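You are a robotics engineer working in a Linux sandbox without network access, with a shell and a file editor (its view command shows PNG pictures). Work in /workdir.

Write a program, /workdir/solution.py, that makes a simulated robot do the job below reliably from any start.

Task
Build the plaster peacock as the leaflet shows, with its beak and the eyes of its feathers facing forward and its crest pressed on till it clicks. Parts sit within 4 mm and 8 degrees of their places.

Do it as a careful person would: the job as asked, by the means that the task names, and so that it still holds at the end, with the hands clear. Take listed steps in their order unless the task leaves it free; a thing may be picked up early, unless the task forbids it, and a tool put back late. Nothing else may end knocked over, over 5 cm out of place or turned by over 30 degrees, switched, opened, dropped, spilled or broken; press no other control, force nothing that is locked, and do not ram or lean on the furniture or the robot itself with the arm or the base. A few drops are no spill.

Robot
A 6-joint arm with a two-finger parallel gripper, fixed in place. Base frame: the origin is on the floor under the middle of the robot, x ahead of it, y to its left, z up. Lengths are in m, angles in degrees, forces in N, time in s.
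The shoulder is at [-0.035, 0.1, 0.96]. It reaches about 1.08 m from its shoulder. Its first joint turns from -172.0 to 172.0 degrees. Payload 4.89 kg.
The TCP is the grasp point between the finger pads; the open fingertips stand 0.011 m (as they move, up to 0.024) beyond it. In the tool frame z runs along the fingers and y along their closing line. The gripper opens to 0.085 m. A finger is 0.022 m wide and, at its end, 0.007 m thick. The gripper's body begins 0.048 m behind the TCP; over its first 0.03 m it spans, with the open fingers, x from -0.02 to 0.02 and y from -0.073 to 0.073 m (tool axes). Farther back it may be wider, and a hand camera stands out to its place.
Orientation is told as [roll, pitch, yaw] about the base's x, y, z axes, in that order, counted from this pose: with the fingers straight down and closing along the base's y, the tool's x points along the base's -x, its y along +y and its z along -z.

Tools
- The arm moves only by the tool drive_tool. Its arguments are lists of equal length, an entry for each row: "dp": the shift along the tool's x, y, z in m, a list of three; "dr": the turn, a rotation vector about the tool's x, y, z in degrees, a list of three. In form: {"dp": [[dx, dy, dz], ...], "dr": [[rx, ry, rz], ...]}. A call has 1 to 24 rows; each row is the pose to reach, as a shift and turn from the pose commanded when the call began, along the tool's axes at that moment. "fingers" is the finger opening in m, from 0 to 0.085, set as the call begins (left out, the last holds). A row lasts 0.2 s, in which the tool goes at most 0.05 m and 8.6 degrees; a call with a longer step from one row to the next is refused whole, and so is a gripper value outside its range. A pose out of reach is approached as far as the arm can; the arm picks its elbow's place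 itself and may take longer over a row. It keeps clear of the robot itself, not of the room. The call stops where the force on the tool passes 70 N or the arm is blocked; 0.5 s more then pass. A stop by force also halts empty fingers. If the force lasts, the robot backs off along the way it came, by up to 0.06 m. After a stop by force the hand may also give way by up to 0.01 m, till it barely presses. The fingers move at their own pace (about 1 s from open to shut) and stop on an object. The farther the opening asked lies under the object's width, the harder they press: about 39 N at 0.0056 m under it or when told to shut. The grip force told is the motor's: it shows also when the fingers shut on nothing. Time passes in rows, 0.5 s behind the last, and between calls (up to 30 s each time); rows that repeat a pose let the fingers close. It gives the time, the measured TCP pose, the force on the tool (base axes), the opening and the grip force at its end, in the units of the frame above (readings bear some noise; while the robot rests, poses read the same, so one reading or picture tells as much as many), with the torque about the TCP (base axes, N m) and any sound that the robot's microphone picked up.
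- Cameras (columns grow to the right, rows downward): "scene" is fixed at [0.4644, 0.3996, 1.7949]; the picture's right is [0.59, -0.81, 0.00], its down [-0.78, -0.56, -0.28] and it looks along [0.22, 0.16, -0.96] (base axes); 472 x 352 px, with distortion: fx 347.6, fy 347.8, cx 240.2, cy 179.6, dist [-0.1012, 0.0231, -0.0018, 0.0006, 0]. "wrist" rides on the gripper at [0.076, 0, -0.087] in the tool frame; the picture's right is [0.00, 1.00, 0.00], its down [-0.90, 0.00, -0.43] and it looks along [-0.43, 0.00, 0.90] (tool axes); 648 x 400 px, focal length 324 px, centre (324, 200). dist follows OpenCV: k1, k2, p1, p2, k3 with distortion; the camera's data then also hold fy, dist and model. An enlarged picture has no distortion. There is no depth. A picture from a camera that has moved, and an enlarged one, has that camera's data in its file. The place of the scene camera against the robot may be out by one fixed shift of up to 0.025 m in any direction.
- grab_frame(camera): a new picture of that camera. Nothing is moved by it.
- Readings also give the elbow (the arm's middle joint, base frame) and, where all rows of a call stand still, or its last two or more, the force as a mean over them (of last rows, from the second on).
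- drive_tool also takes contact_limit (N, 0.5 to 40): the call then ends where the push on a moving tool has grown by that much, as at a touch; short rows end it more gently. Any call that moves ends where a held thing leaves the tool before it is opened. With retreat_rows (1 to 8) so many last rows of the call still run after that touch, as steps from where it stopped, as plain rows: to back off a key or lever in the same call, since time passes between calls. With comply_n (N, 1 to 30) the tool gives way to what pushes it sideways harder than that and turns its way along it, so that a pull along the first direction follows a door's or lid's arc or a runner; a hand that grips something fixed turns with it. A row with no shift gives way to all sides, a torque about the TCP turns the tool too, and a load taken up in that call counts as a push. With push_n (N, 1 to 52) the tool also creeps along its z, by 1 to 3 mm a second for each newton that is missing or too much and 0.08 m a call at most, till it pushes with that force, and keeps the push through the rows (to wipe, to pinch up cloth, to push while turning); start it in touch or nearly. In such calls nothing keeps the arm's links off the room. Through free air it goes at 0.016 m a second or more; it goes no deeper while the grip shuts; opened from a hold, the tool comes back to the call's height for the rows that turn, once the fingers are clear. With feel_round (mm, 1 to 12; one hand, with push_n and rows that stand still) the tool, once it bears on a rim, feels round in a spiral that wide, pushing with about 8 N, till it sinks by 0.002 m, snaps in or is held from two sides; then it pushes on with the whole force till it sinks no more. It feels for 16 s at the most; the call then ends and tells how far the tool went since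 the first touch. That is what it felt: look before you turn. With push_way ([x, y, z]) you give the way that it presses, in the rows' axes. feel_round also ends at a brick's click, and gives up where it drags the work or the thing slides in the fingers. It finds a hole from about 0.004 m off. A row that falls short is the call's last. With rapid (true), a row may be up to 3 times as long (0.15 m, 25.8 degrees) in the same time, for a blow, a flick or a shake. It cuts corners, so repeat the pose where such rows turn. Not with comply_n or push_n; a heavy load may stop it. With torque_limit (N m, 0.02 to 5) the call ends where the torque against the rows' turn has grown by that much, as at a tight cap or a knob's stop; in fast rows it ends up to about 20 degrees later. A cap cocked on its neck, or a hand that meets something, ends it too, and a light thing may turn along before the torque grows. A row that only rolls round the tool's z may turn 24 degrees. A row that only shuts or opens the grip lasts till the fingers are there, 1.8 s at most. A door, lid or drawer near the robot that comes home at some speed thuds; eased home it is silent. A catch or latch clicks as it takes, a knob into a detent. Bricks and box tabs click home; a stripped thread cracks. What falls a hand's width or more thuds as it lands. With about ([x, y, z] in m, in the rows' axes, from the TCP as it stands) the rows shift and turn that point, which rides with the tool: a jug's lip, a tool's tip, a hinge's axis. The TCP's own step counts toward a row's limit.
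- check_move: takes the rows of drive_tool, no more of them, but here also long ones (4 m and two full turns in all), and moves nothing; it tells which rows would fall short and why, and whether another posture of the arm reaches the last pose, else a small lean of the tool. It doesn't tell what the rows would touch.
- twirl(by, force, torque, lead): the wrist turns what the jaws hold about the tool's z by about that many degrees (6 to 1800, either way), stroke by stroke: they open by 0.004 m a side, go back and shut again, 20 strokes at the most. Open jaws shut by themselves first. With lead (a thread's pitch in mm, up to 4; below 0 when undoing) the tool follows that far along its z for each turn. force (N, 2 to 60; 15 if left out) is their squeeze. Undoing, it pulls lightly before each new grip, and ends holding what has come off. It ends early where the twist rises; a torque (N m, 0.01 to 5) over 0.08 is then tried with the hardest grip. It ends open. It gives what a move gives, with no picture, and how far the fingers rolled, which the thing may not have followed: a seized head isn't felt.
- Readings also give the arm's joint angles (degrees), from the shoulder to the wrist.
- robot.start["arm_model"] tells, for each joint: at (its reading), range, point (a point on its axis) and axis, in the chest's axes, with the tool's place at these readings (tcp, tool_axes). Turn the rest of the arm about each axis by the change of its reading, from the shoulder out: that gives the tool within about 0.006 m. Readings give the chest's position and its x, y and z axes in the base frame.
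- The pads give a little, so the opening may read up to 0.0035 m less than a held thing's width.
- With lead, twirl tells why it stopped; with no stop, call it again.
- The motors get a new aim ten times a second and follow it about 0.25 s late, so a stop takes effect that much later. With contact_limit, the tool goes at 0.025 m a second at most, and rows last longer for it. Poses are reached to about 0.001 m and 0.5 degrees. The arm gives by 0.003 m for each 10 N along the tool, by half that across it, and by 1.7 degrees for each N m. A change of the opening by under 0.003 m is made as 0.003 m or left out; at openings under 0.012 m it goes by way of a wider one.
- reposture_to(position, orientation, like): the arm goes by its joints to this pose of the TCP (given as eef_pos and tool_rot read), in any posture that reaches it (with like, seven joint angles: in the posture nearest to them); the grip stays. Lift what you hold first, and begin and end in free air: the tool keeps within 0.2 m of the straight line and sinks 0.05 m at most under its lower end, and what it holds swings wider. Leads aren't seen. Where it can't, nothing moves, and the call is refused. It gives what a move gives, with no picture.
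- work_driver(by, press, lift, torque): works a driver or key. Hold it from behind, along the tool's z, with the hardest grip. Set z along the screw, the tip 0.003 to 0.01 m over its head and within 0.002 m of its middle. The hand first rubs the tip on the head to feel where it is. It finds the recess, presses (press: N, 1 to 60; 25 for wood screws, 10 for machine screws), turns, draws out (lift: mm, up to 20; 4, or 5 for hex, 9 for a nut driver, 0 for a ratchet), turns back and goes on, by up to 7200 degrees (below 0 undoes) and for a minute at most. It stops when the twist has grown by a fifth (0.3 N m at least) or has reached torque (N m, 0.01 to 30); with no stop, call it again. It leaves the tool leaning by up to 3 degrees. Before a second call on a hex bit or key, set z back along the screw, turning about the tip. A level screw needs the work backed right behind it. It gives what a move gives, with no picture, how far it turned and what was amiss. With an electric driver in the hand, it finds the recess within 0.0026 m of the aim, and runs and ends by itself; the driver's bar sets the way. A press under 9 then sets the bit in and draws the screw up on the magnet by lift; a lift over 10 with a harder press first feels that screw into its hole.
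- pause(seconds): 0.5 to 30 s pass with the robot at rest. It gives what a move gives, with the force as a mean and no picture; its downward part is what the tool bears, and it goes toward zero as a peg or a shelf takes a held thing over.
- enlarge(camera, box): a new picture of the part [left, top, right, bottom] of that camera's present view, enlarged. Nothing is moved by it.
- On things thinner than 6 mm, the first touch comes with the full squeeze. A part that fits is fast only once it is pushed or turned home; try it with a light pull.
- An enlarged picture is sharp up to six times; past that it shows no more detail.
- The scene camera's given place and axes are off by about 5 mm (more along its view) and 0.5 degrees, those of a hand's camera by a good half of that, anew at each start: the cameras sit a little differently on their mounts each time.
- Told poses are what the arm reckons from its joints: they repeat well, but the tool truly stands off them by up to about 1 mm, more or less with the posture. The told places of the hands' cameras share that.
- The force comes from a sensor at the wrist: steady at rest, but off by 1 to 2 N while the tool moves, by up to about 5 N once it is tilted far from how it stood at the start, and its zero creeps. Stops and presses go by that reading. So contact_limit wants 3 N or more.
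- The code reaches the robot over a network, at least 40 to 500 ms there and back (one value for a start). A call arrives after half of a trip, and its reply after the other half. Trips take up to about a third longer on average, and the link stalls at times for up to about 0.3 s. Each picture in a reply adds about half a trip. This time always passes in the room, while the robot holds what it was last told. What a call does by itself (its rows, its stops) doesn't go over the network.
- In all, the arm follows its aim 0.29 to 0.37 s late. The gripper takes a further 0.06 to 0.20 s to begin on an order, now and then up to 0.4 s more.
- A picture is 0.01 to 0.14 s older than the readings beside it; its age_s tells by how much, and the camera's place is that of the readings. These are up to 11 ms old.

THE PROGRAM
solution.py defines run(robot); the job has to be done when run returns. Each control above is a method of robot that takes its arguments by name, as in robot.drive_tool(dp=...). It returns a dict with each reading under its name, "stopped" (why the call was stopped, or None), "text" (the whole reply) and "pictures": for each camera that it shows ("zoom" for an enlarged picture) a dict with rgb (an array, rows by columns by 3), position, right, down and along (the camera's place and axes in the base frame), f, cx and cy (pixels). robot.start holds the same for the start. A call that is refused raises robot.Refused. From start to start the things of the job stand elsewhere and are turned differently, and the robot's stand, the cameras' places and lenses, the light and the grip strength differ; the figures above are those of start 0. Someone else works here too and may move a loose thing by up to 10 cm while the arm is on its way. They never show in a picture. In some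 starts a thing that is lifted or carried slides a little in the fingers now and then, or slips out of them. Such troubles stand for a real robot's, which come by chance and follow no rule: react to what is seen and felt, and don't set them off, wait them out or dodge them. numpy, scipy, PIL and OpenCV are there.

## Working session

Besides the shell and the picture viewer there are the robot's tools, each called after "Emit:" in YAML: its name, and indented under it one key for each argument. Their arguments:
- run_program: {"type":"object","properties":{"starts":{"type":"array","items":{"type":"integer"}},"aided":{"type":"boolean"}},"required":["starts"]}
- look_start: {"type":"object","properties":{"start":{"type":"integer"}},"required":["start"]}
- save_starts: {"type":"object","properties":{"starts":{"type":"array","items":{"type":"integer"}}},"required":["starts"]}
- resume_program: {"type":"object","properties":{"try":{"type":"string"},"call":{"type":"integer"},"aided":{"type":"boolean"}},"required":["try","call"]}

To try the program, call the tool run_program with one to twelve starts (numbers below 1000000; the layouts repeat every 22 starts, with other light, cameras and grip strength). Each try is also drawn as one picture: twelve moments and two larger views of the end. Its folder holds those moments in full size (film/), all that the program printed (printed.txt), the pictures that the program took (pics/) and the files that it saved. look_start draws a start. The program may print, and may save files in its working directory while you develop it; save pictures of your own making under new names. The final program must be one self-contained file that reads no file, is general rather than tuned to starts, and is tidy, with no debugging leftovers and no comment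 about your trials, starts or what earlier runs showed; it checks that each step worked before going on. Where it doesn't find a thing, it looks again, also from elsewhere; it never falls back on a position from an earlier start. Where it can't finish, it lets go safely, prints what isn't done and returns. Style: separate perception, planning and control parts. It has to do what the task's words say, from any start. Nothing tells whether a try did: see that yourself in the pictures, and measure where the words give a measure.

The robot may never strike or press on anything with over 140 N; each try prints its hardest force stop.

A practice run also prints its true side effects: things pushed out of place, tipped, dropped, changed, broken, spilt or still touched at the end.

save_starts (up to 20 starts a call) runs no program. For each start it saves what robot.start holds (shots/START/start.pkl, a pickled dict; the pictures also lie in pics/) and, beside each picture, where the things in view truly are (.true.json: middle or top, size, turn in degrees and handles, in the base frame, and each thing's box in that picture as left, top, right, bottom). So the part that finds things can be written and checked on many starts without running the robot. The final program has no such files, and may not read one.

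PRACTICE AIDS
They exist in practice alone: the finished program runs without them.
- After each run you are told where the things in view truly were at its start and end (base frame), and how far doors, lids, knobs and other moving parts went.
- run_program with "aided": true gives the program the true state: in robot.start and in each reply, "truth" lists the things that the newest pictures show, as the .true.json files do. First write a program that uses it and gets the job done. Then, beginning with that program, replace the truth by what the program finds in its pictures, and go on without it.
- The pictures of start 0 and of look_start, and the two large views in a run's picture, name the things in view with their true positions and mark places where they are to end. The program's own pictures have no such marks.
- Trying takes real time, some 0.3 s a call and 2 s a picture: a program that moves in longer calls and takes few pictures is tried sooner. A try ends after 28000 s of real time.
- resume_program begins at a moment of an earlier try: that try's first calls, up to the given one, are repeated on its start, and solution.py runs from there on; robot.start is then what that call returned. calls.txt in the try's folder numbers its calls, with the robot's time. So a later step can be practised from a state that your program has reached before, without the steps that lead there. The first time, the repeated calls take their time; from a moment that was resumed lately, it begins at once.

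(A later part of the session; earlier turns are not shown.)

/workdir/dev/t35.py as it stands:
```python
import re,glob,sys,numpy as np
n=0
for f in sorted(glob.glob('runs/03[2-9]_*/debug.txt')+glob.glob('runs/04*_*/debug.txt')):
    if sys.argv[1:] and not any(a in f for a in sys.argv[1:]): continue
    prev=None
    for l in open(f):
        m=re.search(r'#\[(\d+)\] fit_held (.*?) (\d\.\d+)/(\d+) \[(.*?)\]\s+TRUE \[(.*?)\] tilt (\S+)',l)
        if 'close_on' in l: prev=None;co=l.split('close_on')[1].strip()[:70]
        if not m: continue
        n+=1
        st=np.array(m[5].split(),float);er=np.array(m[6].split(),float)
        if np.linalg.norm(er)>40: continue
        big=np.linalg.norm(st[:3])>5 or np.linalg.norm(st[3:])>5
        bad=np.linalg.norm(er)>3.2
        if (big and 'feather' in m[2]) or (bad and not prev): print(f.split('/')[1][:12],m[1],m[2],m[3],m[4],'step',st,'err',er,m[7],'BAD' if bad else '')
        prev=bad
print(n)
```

Emit:
run_program:
  starts: [440,441,442,443,444,445,446,447,448,449,450,451]
  aided: true

```text
start 440: the program ran to its end; ended at 699 s after 367 calls; force stops 0; side effects: none; picture: runs/057_start440/film.png
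truly, at the start (base frame, m): peacock plinth middle [0.581, 0.662, 0.788], turned -147.0 degrees; peacock body middle [0.485, 0.512, 0.761], turned -152.0 degrees; peacock neck middle [0.914, 0.383, 0.784], turned -160.0 degrees; green tail feather middle [0.363, 0.737, 0.81], turned -51.0 degrees; yellow tail feather middle [0.701, 0.405, 0.81], turned -47.0 degrees; pink tail feather middle [0.287, 0.83, 0.81], turned -51.0 degrees; purple tail feather middle [0.742, 0.361, 0.81], turned -47.0 degrees; pink tail feather middle [0.661, 0.449, 0.81], turned -47.0 degrees; yellow tail feather middle [0.401, 0.691, 0.81], turned -51.0 degrees; green tail feather middle [0.325, 0.784, 0.81], turned -51.0 degrees; peacock crest middle [0.749, 0.622, 0.749], turned 162.0 degrees; drying block middle [0.344, 0.76, 0.755], turned -51.0 degrees
truly, at the end (base frame, m): peacock plinth middle [0.55, 0.632, 0.788], turned -38.0 degrees; peacock body middle [0.542, 0.622, 0.784], turned -36.0 degrees; peacock neck middle [0.532, 0.608, 0.832], turned -36.0 degrees; green tail feather middle [0.508, 0.718, 0.821], turned -38.0 degrees; yellow tail feather middle [0.627, 0.625, 0.848], turned -38.0 degrees; pink tail feather middle [0.547, 0.687, 0.866], turned -38.0 degrees; purple tail feather middle [0.576, 0.665, 0.872], turned -39.0 degrees; pink tail feather middle [0.604, 0.643, 0.866], turned -38.0 degrees; yellow tail feather middle [0.525, 0.705, 0.848], turned -38.0 degrees; green tail feather middle [0.644, 0.611, 0.821], turned -38.0 degrees; peacock crest middle [0.536, 0.613, 0.879], turned 124.0 degrees
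The peacock is built.

start 441: the program ran to its end; ended at 858 s after 399 calls; force stops 0; side effects: none; picture: runs/057_start441/film.png
truly, at the start (base frame, m): peacock plinth middle [0.538, 0.635, 0.788], turned 55.0 degrees; peacock body middle [0.273, 0.686, 0.761], turned -19.0 degrees; peacock neck middle [0.398, 0.479, 0.784], turned -66.0 degrees; green tail feather middle [0.376, 0.78, 0.81], turned -79.0 degrees; yellow tail feather middle [0.811, 0.419, 0.81], turned -38.0 degrees; pink tail feather middle [0.353, 0.898, 0.81], turned -79.0 degrees; purple tail feather middle [0.859, 0.382, 0.81], turned -38.0 degrees; pink tail feather middle [0.764, 0.457, 0.81], turned -38.0 degrees; yellow tail feather middle [0.387, 0.721, 0.81], turned -79.0 degrees; green tail feather middle [0.365, 0.839, 0.81], turned -79.0 degrees; peacock crest middle [0.558, 0.473, 0.749], turned 68.0 degrees
truly, at the end (base frame, m): peacock plinth middle [0.465, 0.589, 0.788], turned -4.0 degrees; peacock body middle [0.464, 0.578, 0.784], turned -3.0 degrees; peacock neck middle [0.463, 0.561, 0.832], turned -4.0 degrees; green tail feather middle [0.554, 0.626, 0.821], turned -4.0 degrees; yellow tail feather middle [0.533, 0.627, 0.848], turned -4.0 degrees; pink tail feather middle [0.432, 0.634, 0.866], turned -4.0 degrees; purple tail feather middle [0.468, 0.633, 0.872], turned -3.0 degrees; pink tail feather middle [0.504, 0.629, 0.866], turned -4.0 degrees; yellow tail feather middle [0.403, 0.636, 0.848], turned -4.0 degrees; green tail feather middle [0.382, 0.637, 0.821], turned -4.0 degrees; peacock crest middle [0.464, 0.567, 0.879], turned -54.0 degrees
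The peacock is built.

start 442: the program ran to its end; ended at 1171 s after 487 calls; force stops 0; side effects: none; picture: runs/057_start442/film.png
truly, at the start (base frame, m): peacock plinth middle [0.545, 0.68, 0.788], turned -55.0 degrees; peacock body middle [0.291, 0.667, 0.761], turned -163.0 degrees; peacock neck middle [0.629, 0.406, 0.784], turned -179.0 degrees; green tail feather middle [0.361, 0.855, 0.81], turned -66.0 degrees; yellow tail feather middle [0.75, 0.45, 0.81], turned -71.0 degrees; pink tail feather middle [0.312, 0.964, 0.81], turned -66.0 degrees; purple tail feather middle [0.77, 0.393, 0.81], turned -71.0 degrees; pink tail feather middle [0.731, 0.506, 0.81], turned -71.0 degrees; yellow tail feather middle [0.386, 0.8, 0.81], turned -66.0 degrees; green tail feather middle [0.337, 0.909, 0.81], turned -66.0 degrees; peacock crest middle [0.449, 0.543, 0.749], turned -47.0 degrees
truly, at the end (base frame, m): peacock plinth middle [0.542, 0.651, 0.788], turned -37.0 degrees; peacock body middle [0.535, 0.642, 0.784], turned -37.0 degrees; peacock neck middle [0.525, 0.629, 0.832], turned -37.0 degrees; green tail feather middle [0.498, 0.736, 0.821], turned -37.0 degrees; yellow tail feather middle [0.515, 0.724, 0.848], turned -37.0 degrees; pink tail feather middle [0.596, 0.663, 0.866], turned -37.0 degrees; purple tail feather middle [0.568, 0.685, 0.872], turned -37.0 degrees; pink tail feather middle [0.539, 0.706, 0.866], turned -37.0 degrees; yellow tail feather middle [0.62, 0.646, 0.848], turned -37.0 degrees; green tail feather middle [0.637, 0.633, 0.821], turned -37.0 degrees; peacock crest middle [0.529, 0.633, 0.879], turned 99.0 degrees
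The peacock is built.

start 443: the program ran to its end; ended at 643 s after 327 calls; force stops 0; side effects: none; picture: runs/057_start443/film.png
truly, at the start (base frame, m): peacock plinth middle [0.46, 0.601, 0.788], turned -45.0 degrees; peacock body middle [0.435, 0.433, 0.761], turned -113.0 degrees; peacock neck middle [0.572, 0.376, 0.784], turned -83.0 degrees; green tail feather middle [0.353, 0.842, 0.81], turned -20.0 degrees; yellow tail feather middle [0.751, 0.474, 0.81], turned -37.0 degrees; pink tail feather middle [0.24, 0.884, 0.81], turned -20.0 degrees; purple tail feather middle [0.799, 0.438, 0.81], turned -37.0 degrees; pink tail feather middle [0.703, 0.51, 0.81], turned -37.0 degrees; yellow tail feather middle [0.409, 0.822, 0.81], turned -20.0 degrees; green tail feather middle [0.297, 0.863, 0.81], turned -20.0 degrees; peacock crest middle [0.54, 0.427, 0.749], turned -114.0 degrees
truly, at the end (base frame, m): peacock plinth middle [0.46, 0.601, 0.788], turned -45.0 degrees; peacock body middle [0.452, 0.592, 0.784], turned -47.0 degrees; peacock neck middle [0.439, 0.581, 0.832], turned -45.0 degrees; green tail feather middle [0.551, 0.569, 0.821], turned -45.0 degrees; yellow tail feather middle [0.444, 0.677, 0.848], turned -45.0 degrees; pink tail feather middle [0.464, 0.656, 0.866], turned -45.0 degrees; purple tail feather middle [0.489, 0.629, 0.872], turned -45.0 degrees; pink tail feather middle [0.516, 0.606, 0.866], turned -45.0 degrees; yellow tail feather middle [0.536, 0.585, 0.848], turned -45.0 degrees; green tail feather middle [0.429, 0.692, 0.821], turned -45.0 degrees; peacock crest middle [0.444, 0.585, 0.879], turned -159.0 degrees
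The peacock is built.

start 444: the program ran to its end; ended at 780 s after 390 calls; force stops 0; side effects: none; picture: runs/057_start444/film.png
truly, at the start (base frame, m): peacock plinth middle [0.46, 0.598, 0.788], turned 43.0 degrees; peacock body middle [0.239, 0.748, 0.761], turned -91.0 degrees; peacock neck middle [0.435, 0.384, 0.784], turned 86.0 degrees; green tail feather middle [0.381, 0.791, 0.81], turned -54.0 degrees; yellow tail feather middle [0.663, 0.366, 0.81], turned -48.0 degrees; pink tail feather middle [0.31, 0.887, 0.81], turned -54.0 degrees; purple tail feather middle [0.703, 0.321, 0.81], turned -48.0 degrees; pink tail feather middle [0.623, 0.411, 0.81], turned -48.0 degrees; yellow tail feather middle [0.416, 0.742, 0.81], turned -54.0 degrees; green tail feather middle [0.346, 0.839, 0.81], turned -54.0 degrees; peacock crest middle [0.24, 0.609, 0.749], turned 65.0 degrees
truly, at the end (base frame, m): peacock plinth middle [0.434, 0.568, 0.788], turned 14.0 degrees; peacock body middle [0.437, 0.557, 0.784], turned 13.0 degrees; peacock neck middle [0.44, 0.541, 0.832], turned 13.0 degrees; green tail feather middle [0.34, 0.588, 0.821], turned 14.0 degrees; yellow tail feather middle [0.36, 0.593, 0.848], turned 14.0 degrees; pink tail feather middle [0.458, 0.618, 0.866], turned 14.0 degrees; purple tail feather middle [0.424, 0.609, 0.872], turned 14.0 degrees; pink tail feather middle [0.389, 0.6, 0.866], turned 14.0 degrees; yellow tail feather middle [0.486, 0.626, 0.848], turned 14.0 degrees; green tail feather middle [0.507, 0.63, 0.821], turned 14.0 degrees; peacock crest middle [0.439, 0.546, 0.879], turned -119.0 degrees
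The peacock is built.

start 445: the program ran to its end; ended at 792 s after 365 calls; force stops 0; side effects: none; picture: runs/057_start445/film.png
truly, at the start (base frame, m): peacock plinth middle [0.542, 0.672, 0.788], turned -137.0 degrees; peacock body middle [0.308, 0.94, 0.761], turned -81.0 degrees; peacock neck middle [0.699, 0.357, 0.784], turned -35.0 degrees; green tail feather middle [0.289, 0.77, 0.81], turned -33.0 degrees; yellow tail feather middle [0.734, 0.465, 0.81], turned -47.0 degrees; pink tail feather middle [0.188, 0.834, 0.81], turned -33.0 degrees; purple tail feather middle [0.775, 0.422, 0.81], turned -47.0 degrees; pink tail feather middle [0.693, 0.509, 0.81], turned -47.0 degrees; yellow tail feather middle [0.339, 0.737, 0.81], turned -33.0 degrees; green tail feather middle [0.238, 0.802, 0.81], turned -33.0 degrees; peacock crest middle [0.574, 0.427, 0.749], turned -33.0 degrees; drying block middle [0.263, 0.786, 0.755], turned -33.0 degrees
truly, at the end (base frame, m): peacock plinth middle [0.486, 0.612, 0.788], turned -177.0 degrees; peacock body middle [0.485, 0.624, 0.784], turned -177.0 degrees; peacock neck middle [0.484, 0.641, 0.832], turned -177.0 degrees; green tail feather middle [0.574, 0.575, 0.821], turned -177.0 degrees; yellow tail feather middle [0.553, 0.574, 0.848], turned -177.0 degrees; pink tail feather middle [0.452, 0.569, 0.866], turned -177.0 degrees; purple tail feather middle [0.488, 0.571, 0.872], turned -178.0 degrees; pink tail feather middle [0.524, 0.572, 0.866], turned -177.0 degrees; yellow tail feather middle [0.423, 0.567, 0.848], turned -177.0 degrees; green tail feather middle [0.401, 0.567, 0.821], turned -177.0 degrees; peacock crest middle [0.484, 0.635, 0.879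], turned 120.0 degrees
The peacock is built.

start 446: the program ran to its end; ended at 710 s after 334 calls; force stops 0; side effects: none; picture: runs/057_start446/film.png
truly, at the start (base frame, m): peacock plinth middle [0.479, 0.537, 0.788], turned -46.0 degrees; peacock body middle [0.247, 0.754, 0.761], turned -62.0 degrees; peacock neck middle [0.617, 0.444, 0.784], turned 26.0 degrees; green tail feather middle [0.532, 0.731, 0.81], turned -46.0 degrees; yellow tail feather middle [0.774, 0.511, 0.81], turned -59.0 degrees; pink tail feather middle [0.448, 0.817, 0.81], turned -46.0 degrees; purple tail feather middle [0.805, 0.46, 0.81], turned -59.0 degrees; pink tail feather middle [0.744, 0.563, 0.81], turned -59.0 degrees; yellow tail feather middle [0.574, 0.688, 0.81], turned -46.0 degrees; green tail feather middle [0.49, 0.774, 0.81], turned -46.0 degrees; peacock crest middle [0.839, 0.307, 0.749], turned 90.0 degrees
truly, at the end (base frame, m): peacock plinth middle [0.479, 0.537, 0.788], turned -46.0 degrees; peacock body middle [0.471, 0.529, 0.784], turned -47.0 degrees; peacock neck middle [0.459, 0.517, 0.832], turned -47.0 degrees; green tail feather middle [0.449, 0.628, 0.821], turned -46.0 degrees; yellow tail feather middle [0.555, 0.52, 0.848], turned -46.0 degrees; pink tail feather middle [0.534, 0.54, 0.866], turned -46.0 degrees; purple tail feather middle [0.51, 0.566, 0.872], turned -46.0 degrees; pink tail feather middle [0.484, 0.592, 0.866], turned -46.0 degrees; yellow tail feather middle [0.464, 0.613, 0.848], turned -46.0 degrees; green tail feather middle [0.569, 0.504, 0.821], turned -46.0 degrees; peacock crest middle [0.463, 0.521, 0.879], turned 21.0 degrees
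The peacock is built.

start 447: the program ran to its end; ended at 962 s after 445 calls; force stops 0; side effects: none; picture: runs/057_start447/film.png
truly, at the start (base frame, m): peacock plinth middle [0.634, 0.64, 0.788], turned -45.0 degrees; peacock body middle [0.502, 0.576, 0.761], turned 36.0 degrees; peacock neck middle [0.582, 0.797, 0.784], turned 75.0 degrees; green tail feather middle [0.42, 0.812, 0.81], turned -45.0 degrees; yellow tail feather middle [0.787, 0.405, 0.81], turned -39.0 degrees; pink tail feather middle [0.335, 0.897, 0.81], turned -45.0 degrees; purple tail feather middle [0.834, 0.368, 0.81], turned -39.0 degrees; pink tail feather middle [0.74, 0.443, 0.81], turned -39.0 degrees; yellow tail feather middle [0.462, 0.77, 0.81], turned -45.0 degrees; green tail feather middle [0.378, 0.855, 0.81], turned -45.0 degrees; peacock crest middle [0.599, 0.499, 0.749], turned -144.0 degrees
truly, at the end (base frame, m): peacock plinth middle [0.518, 0.609, 0.788], turned -25.0 degrees; peacock body middle [0.513, 0.598, 0.784], turned -24.0 degrees; peacock neck middle [0.507, 0.583, 0.832], turned -24.0 degrees; green tail feather middle [0.457, 0.683, 0.821], turned -25.0 degrees; yellow tail feather middle [0.477, 0.674, 0.848], turned -25.0 degrees; pink tail feather middle [0.503, 0.662, 0.866], turned -25.0 degrees; purple tail feather middle [0.536, 0.647, 0.872], turned -24.0 degrees; pink tail feather middle [0.569, 0.632, 0.866], turned -25.0 degrees; yellow tail feather middle [0.595, 0.62, 0.848], turned -25.0 degrees; green tail feather middle [0.614, 0.61, 0.821], turned -25.0 degrees; peacock crest middle [0.51, 0.588, 0.879], turned -62.0 degrees
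The peacock is built.

start 448: the program ran to its end; ended at 868 s after 416 calls; force stops 0; side effects: none; picture: runs/057_start448/film.png
truly, at the start (base frame, m): peacock plinth middle [0.569, 0.575, 0.788], turned -54.0 degrees; peacock body middle [0.467, 0.478, 0.761], turned -139.0 degrees; peacock neck middle [0.801, 0.482, 0.749], turned 149.0 degrees; green tail feather middle [0.39, 0.739, 0.81], turned -50.0 degrees; yellow tail feather middle [0.788, 0.374, 0.81], turned -38.0 degrees; pink tail feather middle [0.312, 0.83, 0.81], turned -50.0 degrees; purple tail feather middle [0.836, 0.337, 0.81], turned -38.0 degrees; pink tail feather middle [0.741, 0.411, 0.81], turned -38.0 degrees; yellow tail feather middle [0.429, 0.693, 0.81], turned -50.0 degrees; green tail feather middle [0.351, 0.784, 0.81], turned -50.0 degrees; peacock crest middle [0.741, 0.266, 0.749], turned -104.0 degrees; drying block middle [0.765, 0.392, 0.755], turned -38.0 degrees
truly, at the end (base frame, m): peacock plinth middle [0.57, 0.575, 0.788], turned -54.0 degrees; peacock body middle [0.561, 0.568, 0.784], turned -55.0 degrees; peacock neck middle [0.548, 0.559, 0.832], turned -55.0 degrees; green tail feather middle [0.553, 0.669, 0.821], turned -54.0 degrees; yellow tail feather middle [0.566, 0.652, 0.848], turned -54.0 degrees; pink tail feather middle [0.584, 0.629, 0.866], turned -54.0 degrees; purple tail feather middle [0.604, 0.599, 0.872], turned -54.0 degrees; pink tail feather middle [0.626, 0.571, 0.866], turned -54.0 degrees; yellow tail feather middle [0.643, 0.547, 0.848], turned -54.0 degrees; green tail feather middle [0.655, 0.53, 0.821], turned -54.0 degrees; peacock crest middle [0.553, 0.562, 0.879], turned 172.0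 degrees
The peacock is built.

start 449: the program ran to its end; ended at 934 s after 400 calls; force stops 0; side effects: none; picture: runs/057_start449/film.png
truly, at the start (base frame, m): peacock plinth middle [0.521, 0.653, 0.788], turned -139.0 degrees; peacock body middle [0.43, 0.895, 0.761], turned -95.0 degrees; peacock neck middle [0.458, 0.488, 0.784], turned -100.0 degrees; green tail feather middle [0.317, 0.742, 0.81], turned -21.0 degrees; yellow tail feather middle [0.774, 0.508, 0.81], turned -17.0 degrees; pink tail feather middle [0.204, 0.784, 0.81], turned -21.0 degrees; purple tail feather middle [0.831, 0.49, 0.81], turned -17.0 degrees; pink tail feather middle [0.717, 0.527, 0.81], turned -17.0 degrees; yellow tail feather middle [0.373, 0.721, 0.81], turned -21.0 degrees; green tail feather middle [0.26, 0.763, 0.81], turned -21.0 degrees; peacock crest middle [0.518, 0.427, 0.749], turned -168.0 degrees; drying block middle [0.288, 0.752, 0.755], turned -21.0 degrees
truly, at the end (base frame, m): peacock plinth middle [0.52, 0.623, 0.788], turned 174.0 degrees; peacock body middle [0.522, 0.635, 0.784], turned 176.0 degrees; peacock neck middle [0.523, 0.653, 0.832], turned 176.0 degrees; green tail feather middle [0.602, 0.573, 0.821], turned 174.0 degrees; yellow tail feather middle [0.581, 0.575, 0.848], turned 174.0 degrees; pink tail feather middle [0.48, 0.585, 0.866], turned 174.0 degrees; purple tail feather middle [0.516, 0.581, 0.872], turned 174.0 degrees; pink tail feather middle [0.552, 0.577, 0.866], turned 174.0 degrees; yellow tail feather middle [0.451, 0.588, 0.848], turned 174.0 degrees; green tail feather middle [0.43, 0.59, 0.821], turned 174.0 degrees; peacock crest middle [0.522, 0.647, 0.879], turned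 -82.0 degrees
The peacock is built.

start 450: the program ran to its end; ended at 913 s after 422 calls; force stops 0; side effects: none; picture: runs/057_start450/film.png
truly, at the start (base frame, m): peacock plinth middle [0.532, 0.596, 0.788], turned -137.0 degrees; peacock body middle [0.416, 0.444, 0.761], turned -35.0 degrees; peacock neck middle [0.83, 0.335, 0.784], turned -78.0 degrees; green tail feather middle [0.353, 0.704, 0.81], turned -30.0 degrees; yellow tail feather middle [0.632, 0.338, 0.81], turned -54.0 degrees; pink tail feather middle [0.249, 0.765, 0.81], turned -30.0 degrees; purple tail feather middle [0.668, 0.29, 0.81], turned -54.0 degrees; pink tail feather middle [0.597, 0.387, 0.81], turned -54.0 degrees; yellow tail feather middle [0.404, 0.673, 0.81], turned -30.0 degrees; green tail feather middle [0.301, 0.734, 0.81], turned -30.0 degrees; peacock crest middle [0.656, 0.444, 0.749], turned -21.0 degrees; drying block middle [0.327, 0.719, 0.755], turned -30.0 degrees; drying block middle [0.615, 0.363, 0.755], turned -54.0 degrees
truly, at the end (base frame, m): peacock plinth middle [0.544, 0.582, 0.788], turned 177.0 degrees; peacock body middle [0.544, 0.593, 0.784], turned 177.0 degrees; peacock neck middle [0.545, 0.61, 0.832], turned 178.0 degrees; green tail feather middle [0.455, 0.545, 0.821], turned 177.0 degrees; yellow tail feather middle [0.606, 0.536, 0.848], turned 177.0 degrees; pink tail feather middle [0.506, 0.542, 0.866], turned 177.0 degrees; purple tail feather middle [0.542, 0.54, 0.872], turned 176.0 degrees; pink tail feather middle [0.577, 0.538, 0.866], turned 177.0 degrees; yellow tail feather middle [0.477, 0.544, 0.848], turned 177.0 degrees; green tail feather middle [0.628, 0.535, 0.821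], turned 177.0 degrees; peacock crest middle [0.544, 0.604, 0.879], turned -113.0 degrees
The peacock is built.

start 451: the program ran to its end; ended at 806 s after 393 calls; force stops 0; side effects: none; picture: runs/057_start451/film.png
truly, at the start (base frame, m): peacock plinth middle [0.491, 0.521, 0.788], turned 52.0 degrees; peacock body middle [0.678, 0.594, 0.761], turned -100.0 degrees; peacock neck middle [0.803, 0.443, 0.784], turned -161.0 degrees; green tail feather middle [0.364, 0.739, 0.81], turned -28.0 degrees; yellow tail feather middle [0.729, 0.323, 0.81], turned -42.0 degrees; pink tail feather middle [0.257, 0.795, 0.81], turned -28.0 degrees; purple tail feather middle [0.773, 0.283, 0.81], turned -42.0 degrees; pink tail feather middle [0.684, 0.363, 0.81], turned -42.0 degrees; yellow tail feather middle [0.417, 0.711, 0.81], turned -28.0 degrees; green tail feather middle [0.31, 0.767, 0.81], turned -28.0 degrees; peacock crest middle [0.587, 0.433, 0.749], turned -129.0 degrees
truly, at the end (base frame, m): peacock plinth middle [0.505, 0.505, 0.788], turned 72.0 degrees; peacock body middle [0.516, 0.501, 0.784], turned 72.0 degrees; peacock neck middle [0.532, 0.496, 0.832], turned 72.0 degrees; green tail feather middle [0.438, 0.436, 0.821], turned 72.0 degrees; yellow tail feather middle [0.485, 0.579, 0.848], turned 72.0 degrees; pink tail feather middle [0.454, 0.484, 0.866], turned 72.0 degrees; purple tail feather middle [0.465, 0.518, 0.872], turned 72.0 degrees; pink tail feather middle [0.476, 0.552, 0.866], turned 72.0 degrees; yellow tail feather middle [0.445, 0.456, 0.848], turned 72.0 degrees; green tail feather middle [0.492, 0.6, 0.821], turned 72.0 degrees; peacock crest middle [0.526, 0.497,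 0.879], turned -132.0 degrees
The body has been moved.
The peacock is built.
```

```bash
cd /workdir && export OMP_NUM_THREADS=1; sed -i "s#glob.glob('runs/04\*_\*/debug.txt')#glob.glob('runs/0[4-9]*_*/debug.txt')#" dev/t35.py; python dev/t35.py 057 | grep -v " body " | cut -c1-170; grep -h "touched; short" runs/057*/debug.txt | grep -v "set_down\|press" | cut -c1-150
```

```text
057_start440 29 green feather 0.80 81 step [-3.9  0.   0.4  0.   2.   0. ] err [-2.4  0.8 -4.8] 57/57.8 BAD
057_start440 79 purple feather 0.83 52 step [-3.3 -0.3  0.  -0.2  1.7  0.4] err [ 1.3  0.4 -4. ] 2/1.5 BAD
057_start444 88 purple feather 0.76 41 step [ 3.2 -0.1 -5.8  0.1 -2.1  0.1] err [-1.2  0.4  6.5] 0/2.3 BAD
057_start448 32 green feather 0.87 84 step [-1.1 -0.4 -0.   0.   0.6 -0.5] err [-0.   0.2 -3.9] 0/0.2 BAD
057_start448 34 green feather 0.76 83 step [-1.  -0.1 -6.  -0.1  0.5  0.4] err [ 1.1  0.5 -5. ] 0/0.7 BAD
057_start448 76 pink feather 0.83 83 step [ 0.9  0.  -0.  -0.  -0.5  0.1] err [-1.8 -0.2 -4.8] 21/20.8 BAD
057_start449 53 yellow feather 0.85 92 step [ 0.9 -0.2  0.1 -0.1 -0.5 -0. ] err [-1.   0.2 -5.9] 3/0.5 BAD
425
```

Emit:
run_program:
  starts: [452,453,454,455,456,457,458,459,460,461,470,492]
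  aided: true

```text
start 452: the program ran to its end; ended at 908 s after 409 calls; force stops 0; side effects: none; picture: runs/058_start452/film.png
truly, at the start (base frame, m): peacock plinth middle [0.543, 0.687, 0.788], turned 12.0 degrees; peacock body middle [0.45, 0.893, 0.761], turned 28.0 degrees; peacock neck middle [0.817, 0.494, 0.784], turned -109.0 degrees; green tail feather middle [0.3, 0.828, 0.81], turned -24.0 degrees; yellow tail feather middle [0.742, 0.455, 0.81], turned -46.0 degrees; pink tail feather middle [0.191, 0.878, 0.81], turned -24.0 degrees; purple tail feather middle [0.784, 0.412, 0.81], turned -46.0 degrees; pink tail feather middle [0.7, 0.498, 0.81], turned -46.0 degrees; yellow tail feather middle [0.355, 0.803, 0.81], turned -24.0 degrees; green tail feather middle [0.246, 0.853, 0.81], turned -24.0 degrees; peacock crest middle [0.443, 0.549, 0.749], turned -1.0 degrees; drying block middle [0.721, 0.476, 0.755], turned -46.0 degrees
truly, at the end (base frame, m): peacock plinth middle [0.55, 0.641, 0.788], turned -40.0 degrees; peacock body middle [0.542, 0.632, 0.784], turned -40.0 degrees; peacock neck middle [0.531, 0.619, 0.832], turned -40.0 degrees; green tail feather middle [0.511, 0.729, 0.821], turned -40.0 degrees; yellow tail feather middle [0.627, 0.631, 0.848], turned -40.0 degrees; pink tail feather middle [0.549, 0.696, 0.866], turned -40.0 degrees; purple tail feather middle [0.577, 0.673, 0.872], turned -40.0 degrees; pink tail feather middle [0.604, 0.649, 0.866], turned -40.0 degrees; yellow tail feather middle [0.527, 0.715, 0.848], turned -40.0 degrees; green tail feather middle [0.642, 0.616, 0.821], turned -40.0 degrees; peacock crest middle [0.534, 0.624, 0.879], turned 109.0 degrees
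Trouble: the plinth is not where it was.
The crest has been moved.
The crest has been moved.
The peacock is built.

start 453: the program ran to its end; ended at 883 s after 397 calls; force stops 0; side effects: none; picture: runs/058_start453/film.png
truly, at the start (base frame, m): peacock plinth middle [0.503, 0.593, 0.788], turned 53.0 degrees; peacock body middle [0.244, 0.672, 0.761], turned 18.0 degrees; peacock neck middle [0.749, 0.27, 0.784], turned -110.0 degrees; green tail feather middle [0.328, 0.76, 0.81], turned -66.0 degrees; yellow tail feather middle [0.672, 0.395, 0.81], turned -21.0 degrees; pink tail feather middle [0.279, 0.87, 0.81], turned -66.0 degrees; purple tail feather middle [0.728, 0.374, 0.81], turned -21.0 degrees; pink tail feather middle [0.616, 0.416, 0.81], turned -21.0 degrees; yellow tail feather middle [0.352, 0.705, 0.81], turned -66.0 degrees; green tail feather middle [0.303, 0.815, 0.81], turned -66.0 degrees; peacock crest middle [0.902, 0.509, 0.749], turned 162.0 degrees; drying block middle [0.644, 0.405, 0.755], turned -21.0 degrees
truly, at the end (base frame, m): peacock plinth middle [0.534, 0.621, 0.788], turned 113.0 degrees; peacock body middle [0.545, 0.625, 0.784], turned 113.0 degrees; peacock neck middle [0.561, 0.632, 0.832], turned 114.0 degrees; green tail feather middle [0.529, 0.525, 0.821], turned 113.0 degrees; yellow tail feather middle [0.471, 0.665, 0.848], turned 113.0 degrees; pink tail feather middle [0.482, 0.638, 0.866], turned 113.0 degrees; purple tail feather middle [0.496, 0.604, 0.872], turned 113.0 degrees; pink tail feather middle [0.509, 0.571, 0.866], turned 113.0 degrees; yellow tail feather middle [0.521, 0.545, 0.848], turned 113.0 degrees; green tail feather middle [0.463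, 0.684, 0.821], turned 113.0 degrees; peacock crest middle [0.556, 0.63, 0.879], turned -84.0 degrees
The peacock is built.

start 454: the program ran to its end; ended at 523 s after 312 calls; force stops 0; side effects: none; picture: runs/058_start454/film.png
truly, at the start (base frame, m): peacock plinth middle [0.531, 0.759, 0.788], turned -43.0 degrees; peacock body middle [0.39, 0.695, 0.761], turned 78.0 degrees; peacock neck middle [0.718, 0.476, 0.784], turned -110.0 degrees; green tail feather middle [0.292, 0.847, 0.81], turned -30.0 degrees; yellow tail feather middle [0.78, 0.547, 0.81], turned -49.0 degrees; pink tail feather middle [0.188, 0.907, 0.81], turned -30.0 degrees; purple tail feather middle [0.82, 0.502, 0.81], turned -49.0 degrees; pink tail feather middle [0.74, 0.592, 0.81], turned -49.0 degrees; yellow tail feather middle [0.344, 0.818, 0.81], turned -30.0 degrees; green tail feather middle [0.24, 0.877, 0.81], turned -30.0 degrees; peacock crest middle [0.652, 0.683, 0.749], turned -8.0 degrees
truly, at the end (base frame, m): peacock plinth middle [0.535, 0.61, 0.788], turned -53.0 degrees; peacock body middle [0.39, 0.695, 0.761], turned 78.0 degrees; peacock neck middle [0.718, 0.476, 0.784], turned -110.0 degrees; green tail feather middle [0.621, 0.566, 0.821], turned -53.0 degrees; yellow tail feather middle [0.78, 0.547, 0.81], turned -49.0 degrees; pink tail feather middle [0.188, 0.907, 0.81], turned -30.0 degrees; purple tail feather middle [0.82, 0.502, 0.81], turned -49.0 degrees; pink tail feather middle [0.74, 0.592, 0.81], turned -49.0 degrees; yellow tail feather middle [0.608, 0.583, 0.848], turned -53.0 degrees; green tail feather middle [0.516, 0.704, 0.821], turned -53.0 degrees; peacock crest middle [0.652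, 0.683, 0.749], turned -8.0 degrees
Trouble: there is no way to bring the yellow feather to its place as it lies.
Trouble: there is no way to bring the yellow feather to its place as it lies.
Trouble: there is no way to bring the yellow feather to its place as it lies.
Trouble: there is no way to bring the yellow feather to its place as it lies.
Trouble: there is no way to bring the yellow feather to its place as it lies.
Trouble: there is no way to bring the yellow feather to its place as it lies.
Trouble: there is no way to bring the yellow feather to its place as it lies.
Not done: yellow feather, pink feather, purple feather, body, neck, crest.

start 455: the program ran to its end; ended at 975 s after 485 calls; force stops 0; side effects: none; picture: runs/058_start455/film.png
truly, at the start (base frame, m): peacock plinth middle [0.519, 0.585, 0.788], turned 70.0 degrees; peacock body middle [0.612, 0.397, 0.761], turned -13.0 degrees; peacock neck middle [0.562, 0.32, 0.784], turned -84.0 degrees; green tail feather middle [0.277, 0.698, 0.81], turned -78.0 degrees; yellow tail feather middle [0.754, 0.416, 0.81], turned -40.0 degrees; pink tail feather middle [0.252, 0.815, 0.81], turned -78.0 degrees; purple tail feather middle [0.8, 0.377, 0.81], turned -40.0 degrees; pink tail feather middle [0.707, 0.454, 0.81], turned -40.0 degrees; yellow tail feather middle [0.29, 0.639, 0.81], turned -78.0 degrees; green tail feather middle [0.264, 0.756, 0.81], turned -78.0 degrees; peacock crest middle [0.632, 0.265, 0.749], turned -85.0 degrees; drying block middle [0.271, 0.727, 0.755], turned -78.0 degrees; drying block middle [0.73, 0.435, 0.755], turned -40.0 degrees
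truly, at the end (base frame, m): peacock plinth middle [0.49, 0.557, 0.788], turned 91.0 degrees; peacock body middle [0.502, 0.557, 0.784], turned 93.0 degrees; peacock neck middle [0.518, 0.559, 0.832], turned 93.0 degrees; green tail feather middle [0.447, 0.643, 0.821], turned 91.0 degrees; yellow tail feather middle [0.448, 0.492, 0.848], turned 91.0 degrees; pink tail feather middle [0.448, 0.521, 0.866], turned 91.0 degrees; purple tail feather middle [0.446, 0.556, 0.872], turned 90.0 degrees; pink tail feather middle [0.447, 0.593, 0.866], turned 91.0 degrees; yellow tail feather middle [0.447, 0.622, 0.848], turned 91.0 degrees; green tail feather middle [0.449, 0.47, 0.821], turned 91.0 degrees; peacock crest middle [0.513, 0.558, 0.879], turned 85.0 degrees
The purple feather does not sit right.
The purple feather does not sit right.
The peacock is built.

start 456: the program ran to its end; ended at 752 s after 394 calls; force stops 0; side effects: none; picture: runs/058_start456/film.png
truly, at the start (base frame, m): peacock plinth middle [0.541, 0.62, 0.788], turned 55.0 degrees; peacock body middle [0.253, 0.725, 0.761], turned -165.0 degrees; peacock neck middle [0.828, 0.454, 0.784], turned 36.0 degrees; green tail feather middle [0.373, 0.788, 0.81], turned -32.0 degrees; yellow tail feather middle [0.761, 0.374, 0.81], turned -28.0 degrees; pink tail feather middle [0.271, 0.851, 0.81], turned -32.0 degrees; purple tail feather middle [0.815, 0.346, 0.81], turned -28.0 degrees; pink tail feather middle [0.708, 0.402, 0.81], turned -28.0 degrees; yellow tail feather middle [0.424, 0.757, 0.81], turned -32.0 degrees; green tail feather middle [0.322, 0.82, 0.81], turned -32.0 degrees; peacock crest middle [0.511, 0.413, 0.749], turned -75.0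 degrees
truly, at the end (base frame, m): peacock plinth middle [0.511, 0.562, 0.788], turned 95.0 degrees; peacock body middle [0.522, 0.563, 0.784], turned 96.0 degrees; peacock neck middle [0.539, 0.565, 0.832], turned 96.0 degrees; green tail feather middle [0.477, 0.472, 0.821], turned 95.0 degrees; yellow tail feather middle [0.475, 0.493, 0.848], turned 95.0 degrees; pink tail feather middle [0.472, 0.522, 0.866], turned 95.0 degrees; purple tail feather middle [0.469, 0.559, 0.872], turned 96.0 degrees; pink tail feather middle [0.465, 0.594, 0.866], turned 95.0 degrees; yellow tail feather middle [0.463, 0.623, 0.848], turned 95.0 degrees; green tail feather middle [0.461, 0.644, 0.821], turned 95.0 degrees; peacock crest middle [0.533, 0.564, 0.879], turned -69.0 degrees
The peacock is built.

start 457: the program ran to its end; ended at 764 s after 391 calls; force stops 0; side effects: none; picture: runs/058_start457/film.png
truly, at the start (base frame, m): peacock plinth middle [0.555, 0.551, 0.788], turned 33.0 degrees; peacock body middle [0.285, 0.698, 0.761], turned 30.0 degrees; peacock neck middle [0.75, 0.522, 0.784], turned -69.0 degrees; green tail feather middle [0.406, 0.788, 0.81], turned -49.0 degrees; yellow tail feather middle [0.737, 0.344, 0.81], turned -64.0 degrees; pink tail feather middle [0.327, 0.879, 0.81], turned -49.0 degrees; purple tail feather middle [0.763, 0.29, 0.81], turned -64.0 degrees; pink tail feather middle [0.711, 0.398, 0.81], turned -64.0 degrees; yellow tail feather middle [0.445, 0.743, 0.81], turned -49.0 degrees; green tail feather middle [0.367, 0.834, 0.81], turned -49.0 degrees; peacock crest middle [0.622, 0.317, 0.749], turned 168.0 degrees; drying block middle [0.724, 0.371, 0.755], turned -64.0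 degrees
truly, at the end (base frame, m): peacock plinth middle [0.509, 0.506, 0.788], turned 3.0 degrees; peacock body middle [0.51, 0.495, 0.784], turned 3.0 degrees; peacock neck middle [0.511, 0.477, 0.832], turned 4.0 degrees; green tail feather middle [0.593, 0.552, 0.821], turned 3.0 degrees; yellow tail feather middle [0.572, 0.552, 0.848], turned 3.0 degrees; pink tail feather middle [0.543, 0.55, 0.866], turned 3.0 degrees; purple tail feather middle [0.507, 0.548, 0.872], turned 3.0 degrees; pink tail feather middle [0.471, 0.546, 0.866], turned 3.0 degrees; yellow tail feather middle [0.442, 0.544, 0.848], turned 3.0 degrees; green tail feather middle [0.421, 0.543, 0.821], turned 3.0 degrees; peacock crest middle [0.51, 0.483, 0.879], turned -9.0 degrees
The peacock is built.

start 458: the program ran to its end; ended at 1138 s after 478 calls; force stops 0; side effects: none; picture: runs/058_start458/film.png
truly, at the start (base frame, m): peacock plinth middle [0.565, 0.684, 0.788], turned -44.0 degrees; peacock body middle [0.378, 0.625, 0.761], turned 76.0 degrees; peacock neck middle [0.497, 0.537, 0.784], turned -110.0 degrees; green tail feather middle [0.332, 0.794, 0.81], turned -44.0 degrees; yellow tail feather middle [0.802, 0.537, 0.81], turned -14.0 degrees; pink tail feather middle [0.246, 0.878, 0.81], turned -44.0 degrees; purple tail feather middle [0.86, 0.522, 0.81], turned -14.0 degrees; pink tail feather middle [0.744, 0.552, 0.81], turned -14.0 degrees; yellow tail feather middle [0.375, 0.752, 0.81], turned -44.0 degrees; green tail feather middle [0.289, 0.836, 0.81], turned -44.0 degrees; peacock crest middle [0.588, 0.416, 0.749], turned -18.0 degrees
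truly, at the end (base frame, m): peacock plinth middle [0.492, 0.64, 0.788], turned 175.0 degrees; peacock body middle [0.492, 0.652, 0.784], turned 175.0 degrees; peacock neck middle [0.493, 0.668, 0.832], turned 175.0 degrees; green tail feather middle [0.402, 0.606, 0.821], turned 175.0 degrees; yellow tail feather middle [0.553, 0.593, 0.848], turned 175.0 degrees; pink tail feather middle [0.524, 0.596, 0.866], turned 175.0 degrees; purple tail feather middle [0.488, 0.599, 0.872], turned 175.0 degrees; pink tail feather middle [0.452, 0.602, 0.866], turned 175.0 degrees; yellow tail feather middle [0.423, 0.604, 0.848], turned 175.0 degrees; green tail feather middle [0.574, 0.592, 0.821], turned 175.0 degrees; peacock crest middle [0.493, 0.662, 0.879], turned -111.0 degrees
The peacock is built.

start 459: the program ran to its end; ended at 831 s after 386 calls; force stops 0; side effects: none; picture: runs/058_start459/film.png
truly, at the start (base frame, m): peacock plinth middle [0.619, 0.511, 0.788], turned -127.0 degrees; peacock body middle [0.507, 0.368, 0.761], turned 3.0 degrees; peacock neck middle [0.393, 0.427, 0.784], turned 3.0 degrees; green tail feather middle [0.392, 0.713, 0.81], turned -62.0 degrees; yellow tail feather middle [0.735, 0.233, 0.81], turned -35.0 degrees; pink tail feather middle [0.335, 0.818, 0.81], turned -62.0 degrees; purple tail feather middle [0.785, 0.199, 0.81], turned -35.0 degrees; pink tail feather middle [0.686, 0.268, 0.81], turned -35.0 degrees; yellow tail feather middle [0.42, 0.66, 0.81], turned -62.0 degrees; green tail feather middle [0.363, 0.765, 0.81], turned -62.0 degrees; peacock crest middle [0.785, 0.51, 0.749], turned -41.0 degrees
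truly, at the end (base frame, m): peacock plinth middle [0.561, 0.51, 0.788], turned -177.0 degrees; peacock body middle [0.56, 0.522, 0.784], turned -177.0 degrees; peacock neck middle [0.559, 0.54, 0.832], turned -178.0 degrees; green tail feather middle [0.477, 0.464, 0.821], turned -177.0 degrees; yellow tail feather middle [0.628, 0.472, 0.848], turned -177.0 degrees; pink tail feather middle [0.527, 0.467, 0.866], turned -177.0 degrees; purple tail feather middle [0.564, 0.469, 0.872], turned -177.0 degrees; pink tail feather middle [0.599, 0.471, 0.866], turned -177.0 degrees; yellow tail feather middle [0.498, 0.465, 0.848], turned -177.0 degrees; green tail feather middle [0.649, 0.474, 0.821], turned -177.0 degrees; peacock crest middle [0.559, 0.534, 0.879], turned 170.0 degrees
The peacock is built.

start 460: the program ran to its end; ended at 986 s after 464 calls; force stops 0; side effects: none; picture: runs/058_start460/film.png
truly, at the start (base frame, m): peacock plinth middle [0.54, 0.655, 0.788], turned 52.0 degrees; peacock body middle [0.507, 0.849, 0.761], turned -171.0 degrees; peacock neck middle [0.505, 0.48, 0.784], turned -160.0 degrees; green tail feather middle [0.346, 0.827, 0.81], turned -26.0 degrees; yellow tail feather middle [0.761, 0.462, 0.81], turned -45.0 degrees; pink tail feather middle [0.238, 0.88, 0.81], turned -26.0 degrees; purple tail feather middle [0.803, 0.42, 0.81], turned -45.0 degrees; pink tail feather middle [0.718, 0.504, 0.81], turned -45.0 degrees; yellow tail feather middle [0.4, 0.801, 0.81], turned -26.0 degrees; green tail feather middle [0.292, 0.853, 0.81], turned -26.0 degrees; peacock crest middle [0.715, 0.37, 0.749], turned 147.0 degrees
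truly, at the end (base frame, m): peacock plinth middle [0.465, 0.612, 0.788], turned 101.0 degrees; peacock body middle [0.476, 0.614, 0.784], turned 101.0 degrees; peacock neck middle [0.493, 0.618, 0.832], turned 102.0 degrees; green tail feather middle [0.442, 0.52, 0.821], turned 101.0 degrees; yellow tail feather middle [0.437, 0.54, 0.848], turned 101.0 degrees; pink tail feather middle [0.43, 0.569, 0.866], turned 101.0 degrees; purple tail feather middle [0.423, 0.604, 0.872], turned 102.0 degrees; pink tail feather middle [0.416, 0.639, 0.866], turned 101.0 degrees; yellow tail feather middle [0.411, 0.668, 0.848], turned 101.0 degrees; green tail feather middle [0.407, 0.689, 0.821], turned 101.0 degrees; peacock crest middle [0.487, 0.617, 0.879], turned 40.0 degrees
Trouble: the body has slipped out of the fingers.
The peacock is built.

start 461: the program ran to its end; ended at 807 s after 385 calls; force stops 0; side effects: none; picture: runs/058_start461/film.png
truly, at the start (base frame, m): peacock plinth middle [0.454, 0.628, 0.788], turned -149.0 degrees; peacock body middle [0.169, 0.762, 0.761], turned -98.0 degrees; peacock neck middle [0.75, 0.268, 0.784], turned -50.0 degrees; green tail feather middle [0.307, 0.835, 0.81], turned -32.0 degrees; yellow tail feather middle [0.717, 0.498, 0.81], turned -32.0 degrees; pink tail feather middle [0.205, 0.898, 0.81], turned -32.0 degrees; purple tail feather middle [0.768, 0.467, 0.81], turned -32.0 degrees; pink tail feather middle [0.666, 0.53, 0.81], turned -32.0 degrees; yellow tail feather middle [0.358, 0.803, 0.81], turned -32.0 degrees; green tail feather middle [0.256, 0.866, 0.81], turned -32.0 degrees; peacock crest middle [0.511, 0.398, 0.749], turned 0.0 degrees
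truly, at the end (base frame, m): peacock plinth middle [0.438, 0.613, 0.788], turned -170.0 degrees; peacock body middle [0.436, 0.625, 0.784], turned -170.0 degrees; peacock neck middle [0.433, 0.642, 0.832], turned -169.0 degrees; green tail feather middle [0.361, 0.556, 0.821], turned -170.0 degrees; yellow tail feather middle [0.51, 0.584, 0.848], turned -170.0 degrees; pink tail feather middle [0.41, 0.566, 0.866], turned -170.0 degrees; purple tail feather middle [0.446, 0.572, 0.872], turned -170.0 degrees; pink tail feather middle [0.481, 0.578, 0.866], turned -170.0 degrees; yellow tail feather middle [0.382, 0.56, 0.848], turned -170.0 degrees; green tail feather middle [0.531, 0.588, 0.821], turned -170.0 degrees; peacock crest middle [0.434, 0.636, 0.879], turned -20.0 degrees
The peacock is built.

start 470: the program ran to its end; ended at 970 s after 396 calls; force stops 0; side effects: none; picture: runs/058_start470/film.png
truly, at the start (base frame, m): peacock plinth middle [0.569, 0.575, 0.788], turned -54.0 degrees; peacock body middle [0.467, 0.479, 0.761], turned -139.0 degrees; peacock neck middle [0.801, 0.482, 0.749], turned 149.0 degrees; green tail feather middle [0.389, 0.739, 0.81], turned -50.0 degrees; yellow tail feather middle [0.788, 0.374, 0.81], turned -38.0 degrees; pink tail feather middle [0.312, 0.83, 0.81], turned -50.0 degrees; purple tail feather middle [0.836, 0.337, 0.81], turned -38.0 degrees; pink tail feather middle [0.741, 0.411, 0.81], turned -38.0 degrees; yellow tail feather middle [0.428, 0.693, 0.81], turned -50.0 degrees; green tail feather middle [0.351, 0.784, 0.81], turned -50.0 degrees; peacock crest middle [0.741, 0.266, 0.749], turned -104.0 degrees
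truly, at the end (base frame, m): peacock plinth middle [0.57, 0.575, 0.788], turned -54.0 degrees; peacock body middle [0.561, 0.568, 0.784], turned -53.0 degrees; peacock neck middle [0.548, 0.558, 0.832], turned -53.0 degrees; green tail feather middle [0.553, 0.668, 0.821], turned -54.0 degrees; yellow tail feather middle [0.566, 0.652, 0.848], turned -54.0 degrees; pink tail feather middle [0.583, 0.628, 0.866], turned -54.0 degrees; purple tail feather middle [0.605, 0.599, 0.872], turned -54.0 degrees; pink tail feather middle [0.626, 0.57, 0.866], turned -54.0 degrees; yellow tail feather middle [0.642, 0.547, 0.848], turned -54.0 degrees; green tail feather middle [0.655, 0.529, 0.821], turned -54.0 degrees; peacock crest middle [0.552, 0.562, 0.879], turned 174.0 degrees
The peacock is built.

start 492: the program ran to its end; ended at 824 s after 403 calls; force stops 0; side effects: none; picture: runs/058_start492/film.png
truly, at the start (base frame, m): peacock plinth middle [0.569, 0.575, 0.788], turned -54.0 degrees; peacock body middle [0.467, 0.478, 0.761], turned -139.0 degrees; peacock neck middle [0.801, 0.482, 0.749], turned 149.0 degrees; green tail feather middle [0.39, 0.739, 0.81], turned -50.0 degrees; yellow tail feather middle [0.788, 0.374, 0.81], turned -38.0 degrees; pink tail feather middle [0.312, 0.83, 0.81], turned -50.0 degrees; purple tail feather middle [0.836, 0.337, 0.81], turned -38.0 degrees; pink tail feather middle [0.741, 0.411, 0.81], turned -38.0 degrees; yellow tail feather middle [0.429, 0.693, 0.81], turned -50.0 degrees; green tail feather middle [0.351, 0.784, 0.81], turned -50.0 degrees; peacock crest middle [0.741, 0.266, 0.749], turned -104.0 degrees
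truly, at the end (base frame, m): peacock plinth middle [0.569, 0.575, 0.788], turned -54.0 degrees; peacock body middle [0.56, 0.568, 0.784], turned -55.0 degrees; peacock neck middle [0.547, 0.558, 0.832], turned -55.0 degrees; green tail feather middle [0.552, 0.67, 0.821], turned -54.0 degrees; yellow tail feather middle [0.642, 0.548, 0.848], turned -54.0 degrees; pink tail feather middle [0.624, 0.571, 0.866], turned -54.0 degrees; purple tail feather middle [0.604, 0.601, 0.872], turned -54.0 degrees; pink tail feather middle [0.582, 0.628, 0.866], turned -54.0 degrees; yellow tail feather middle [0.565, 0.652, 0.848], turned -54.0 degrees; green tail feather middle [0.654, 0.53, 0.821], turned -54.0 degrees; peacock crest middle [0.552, 0.561, 0.879], turned 81.0 degrees
The peacock is built.
```

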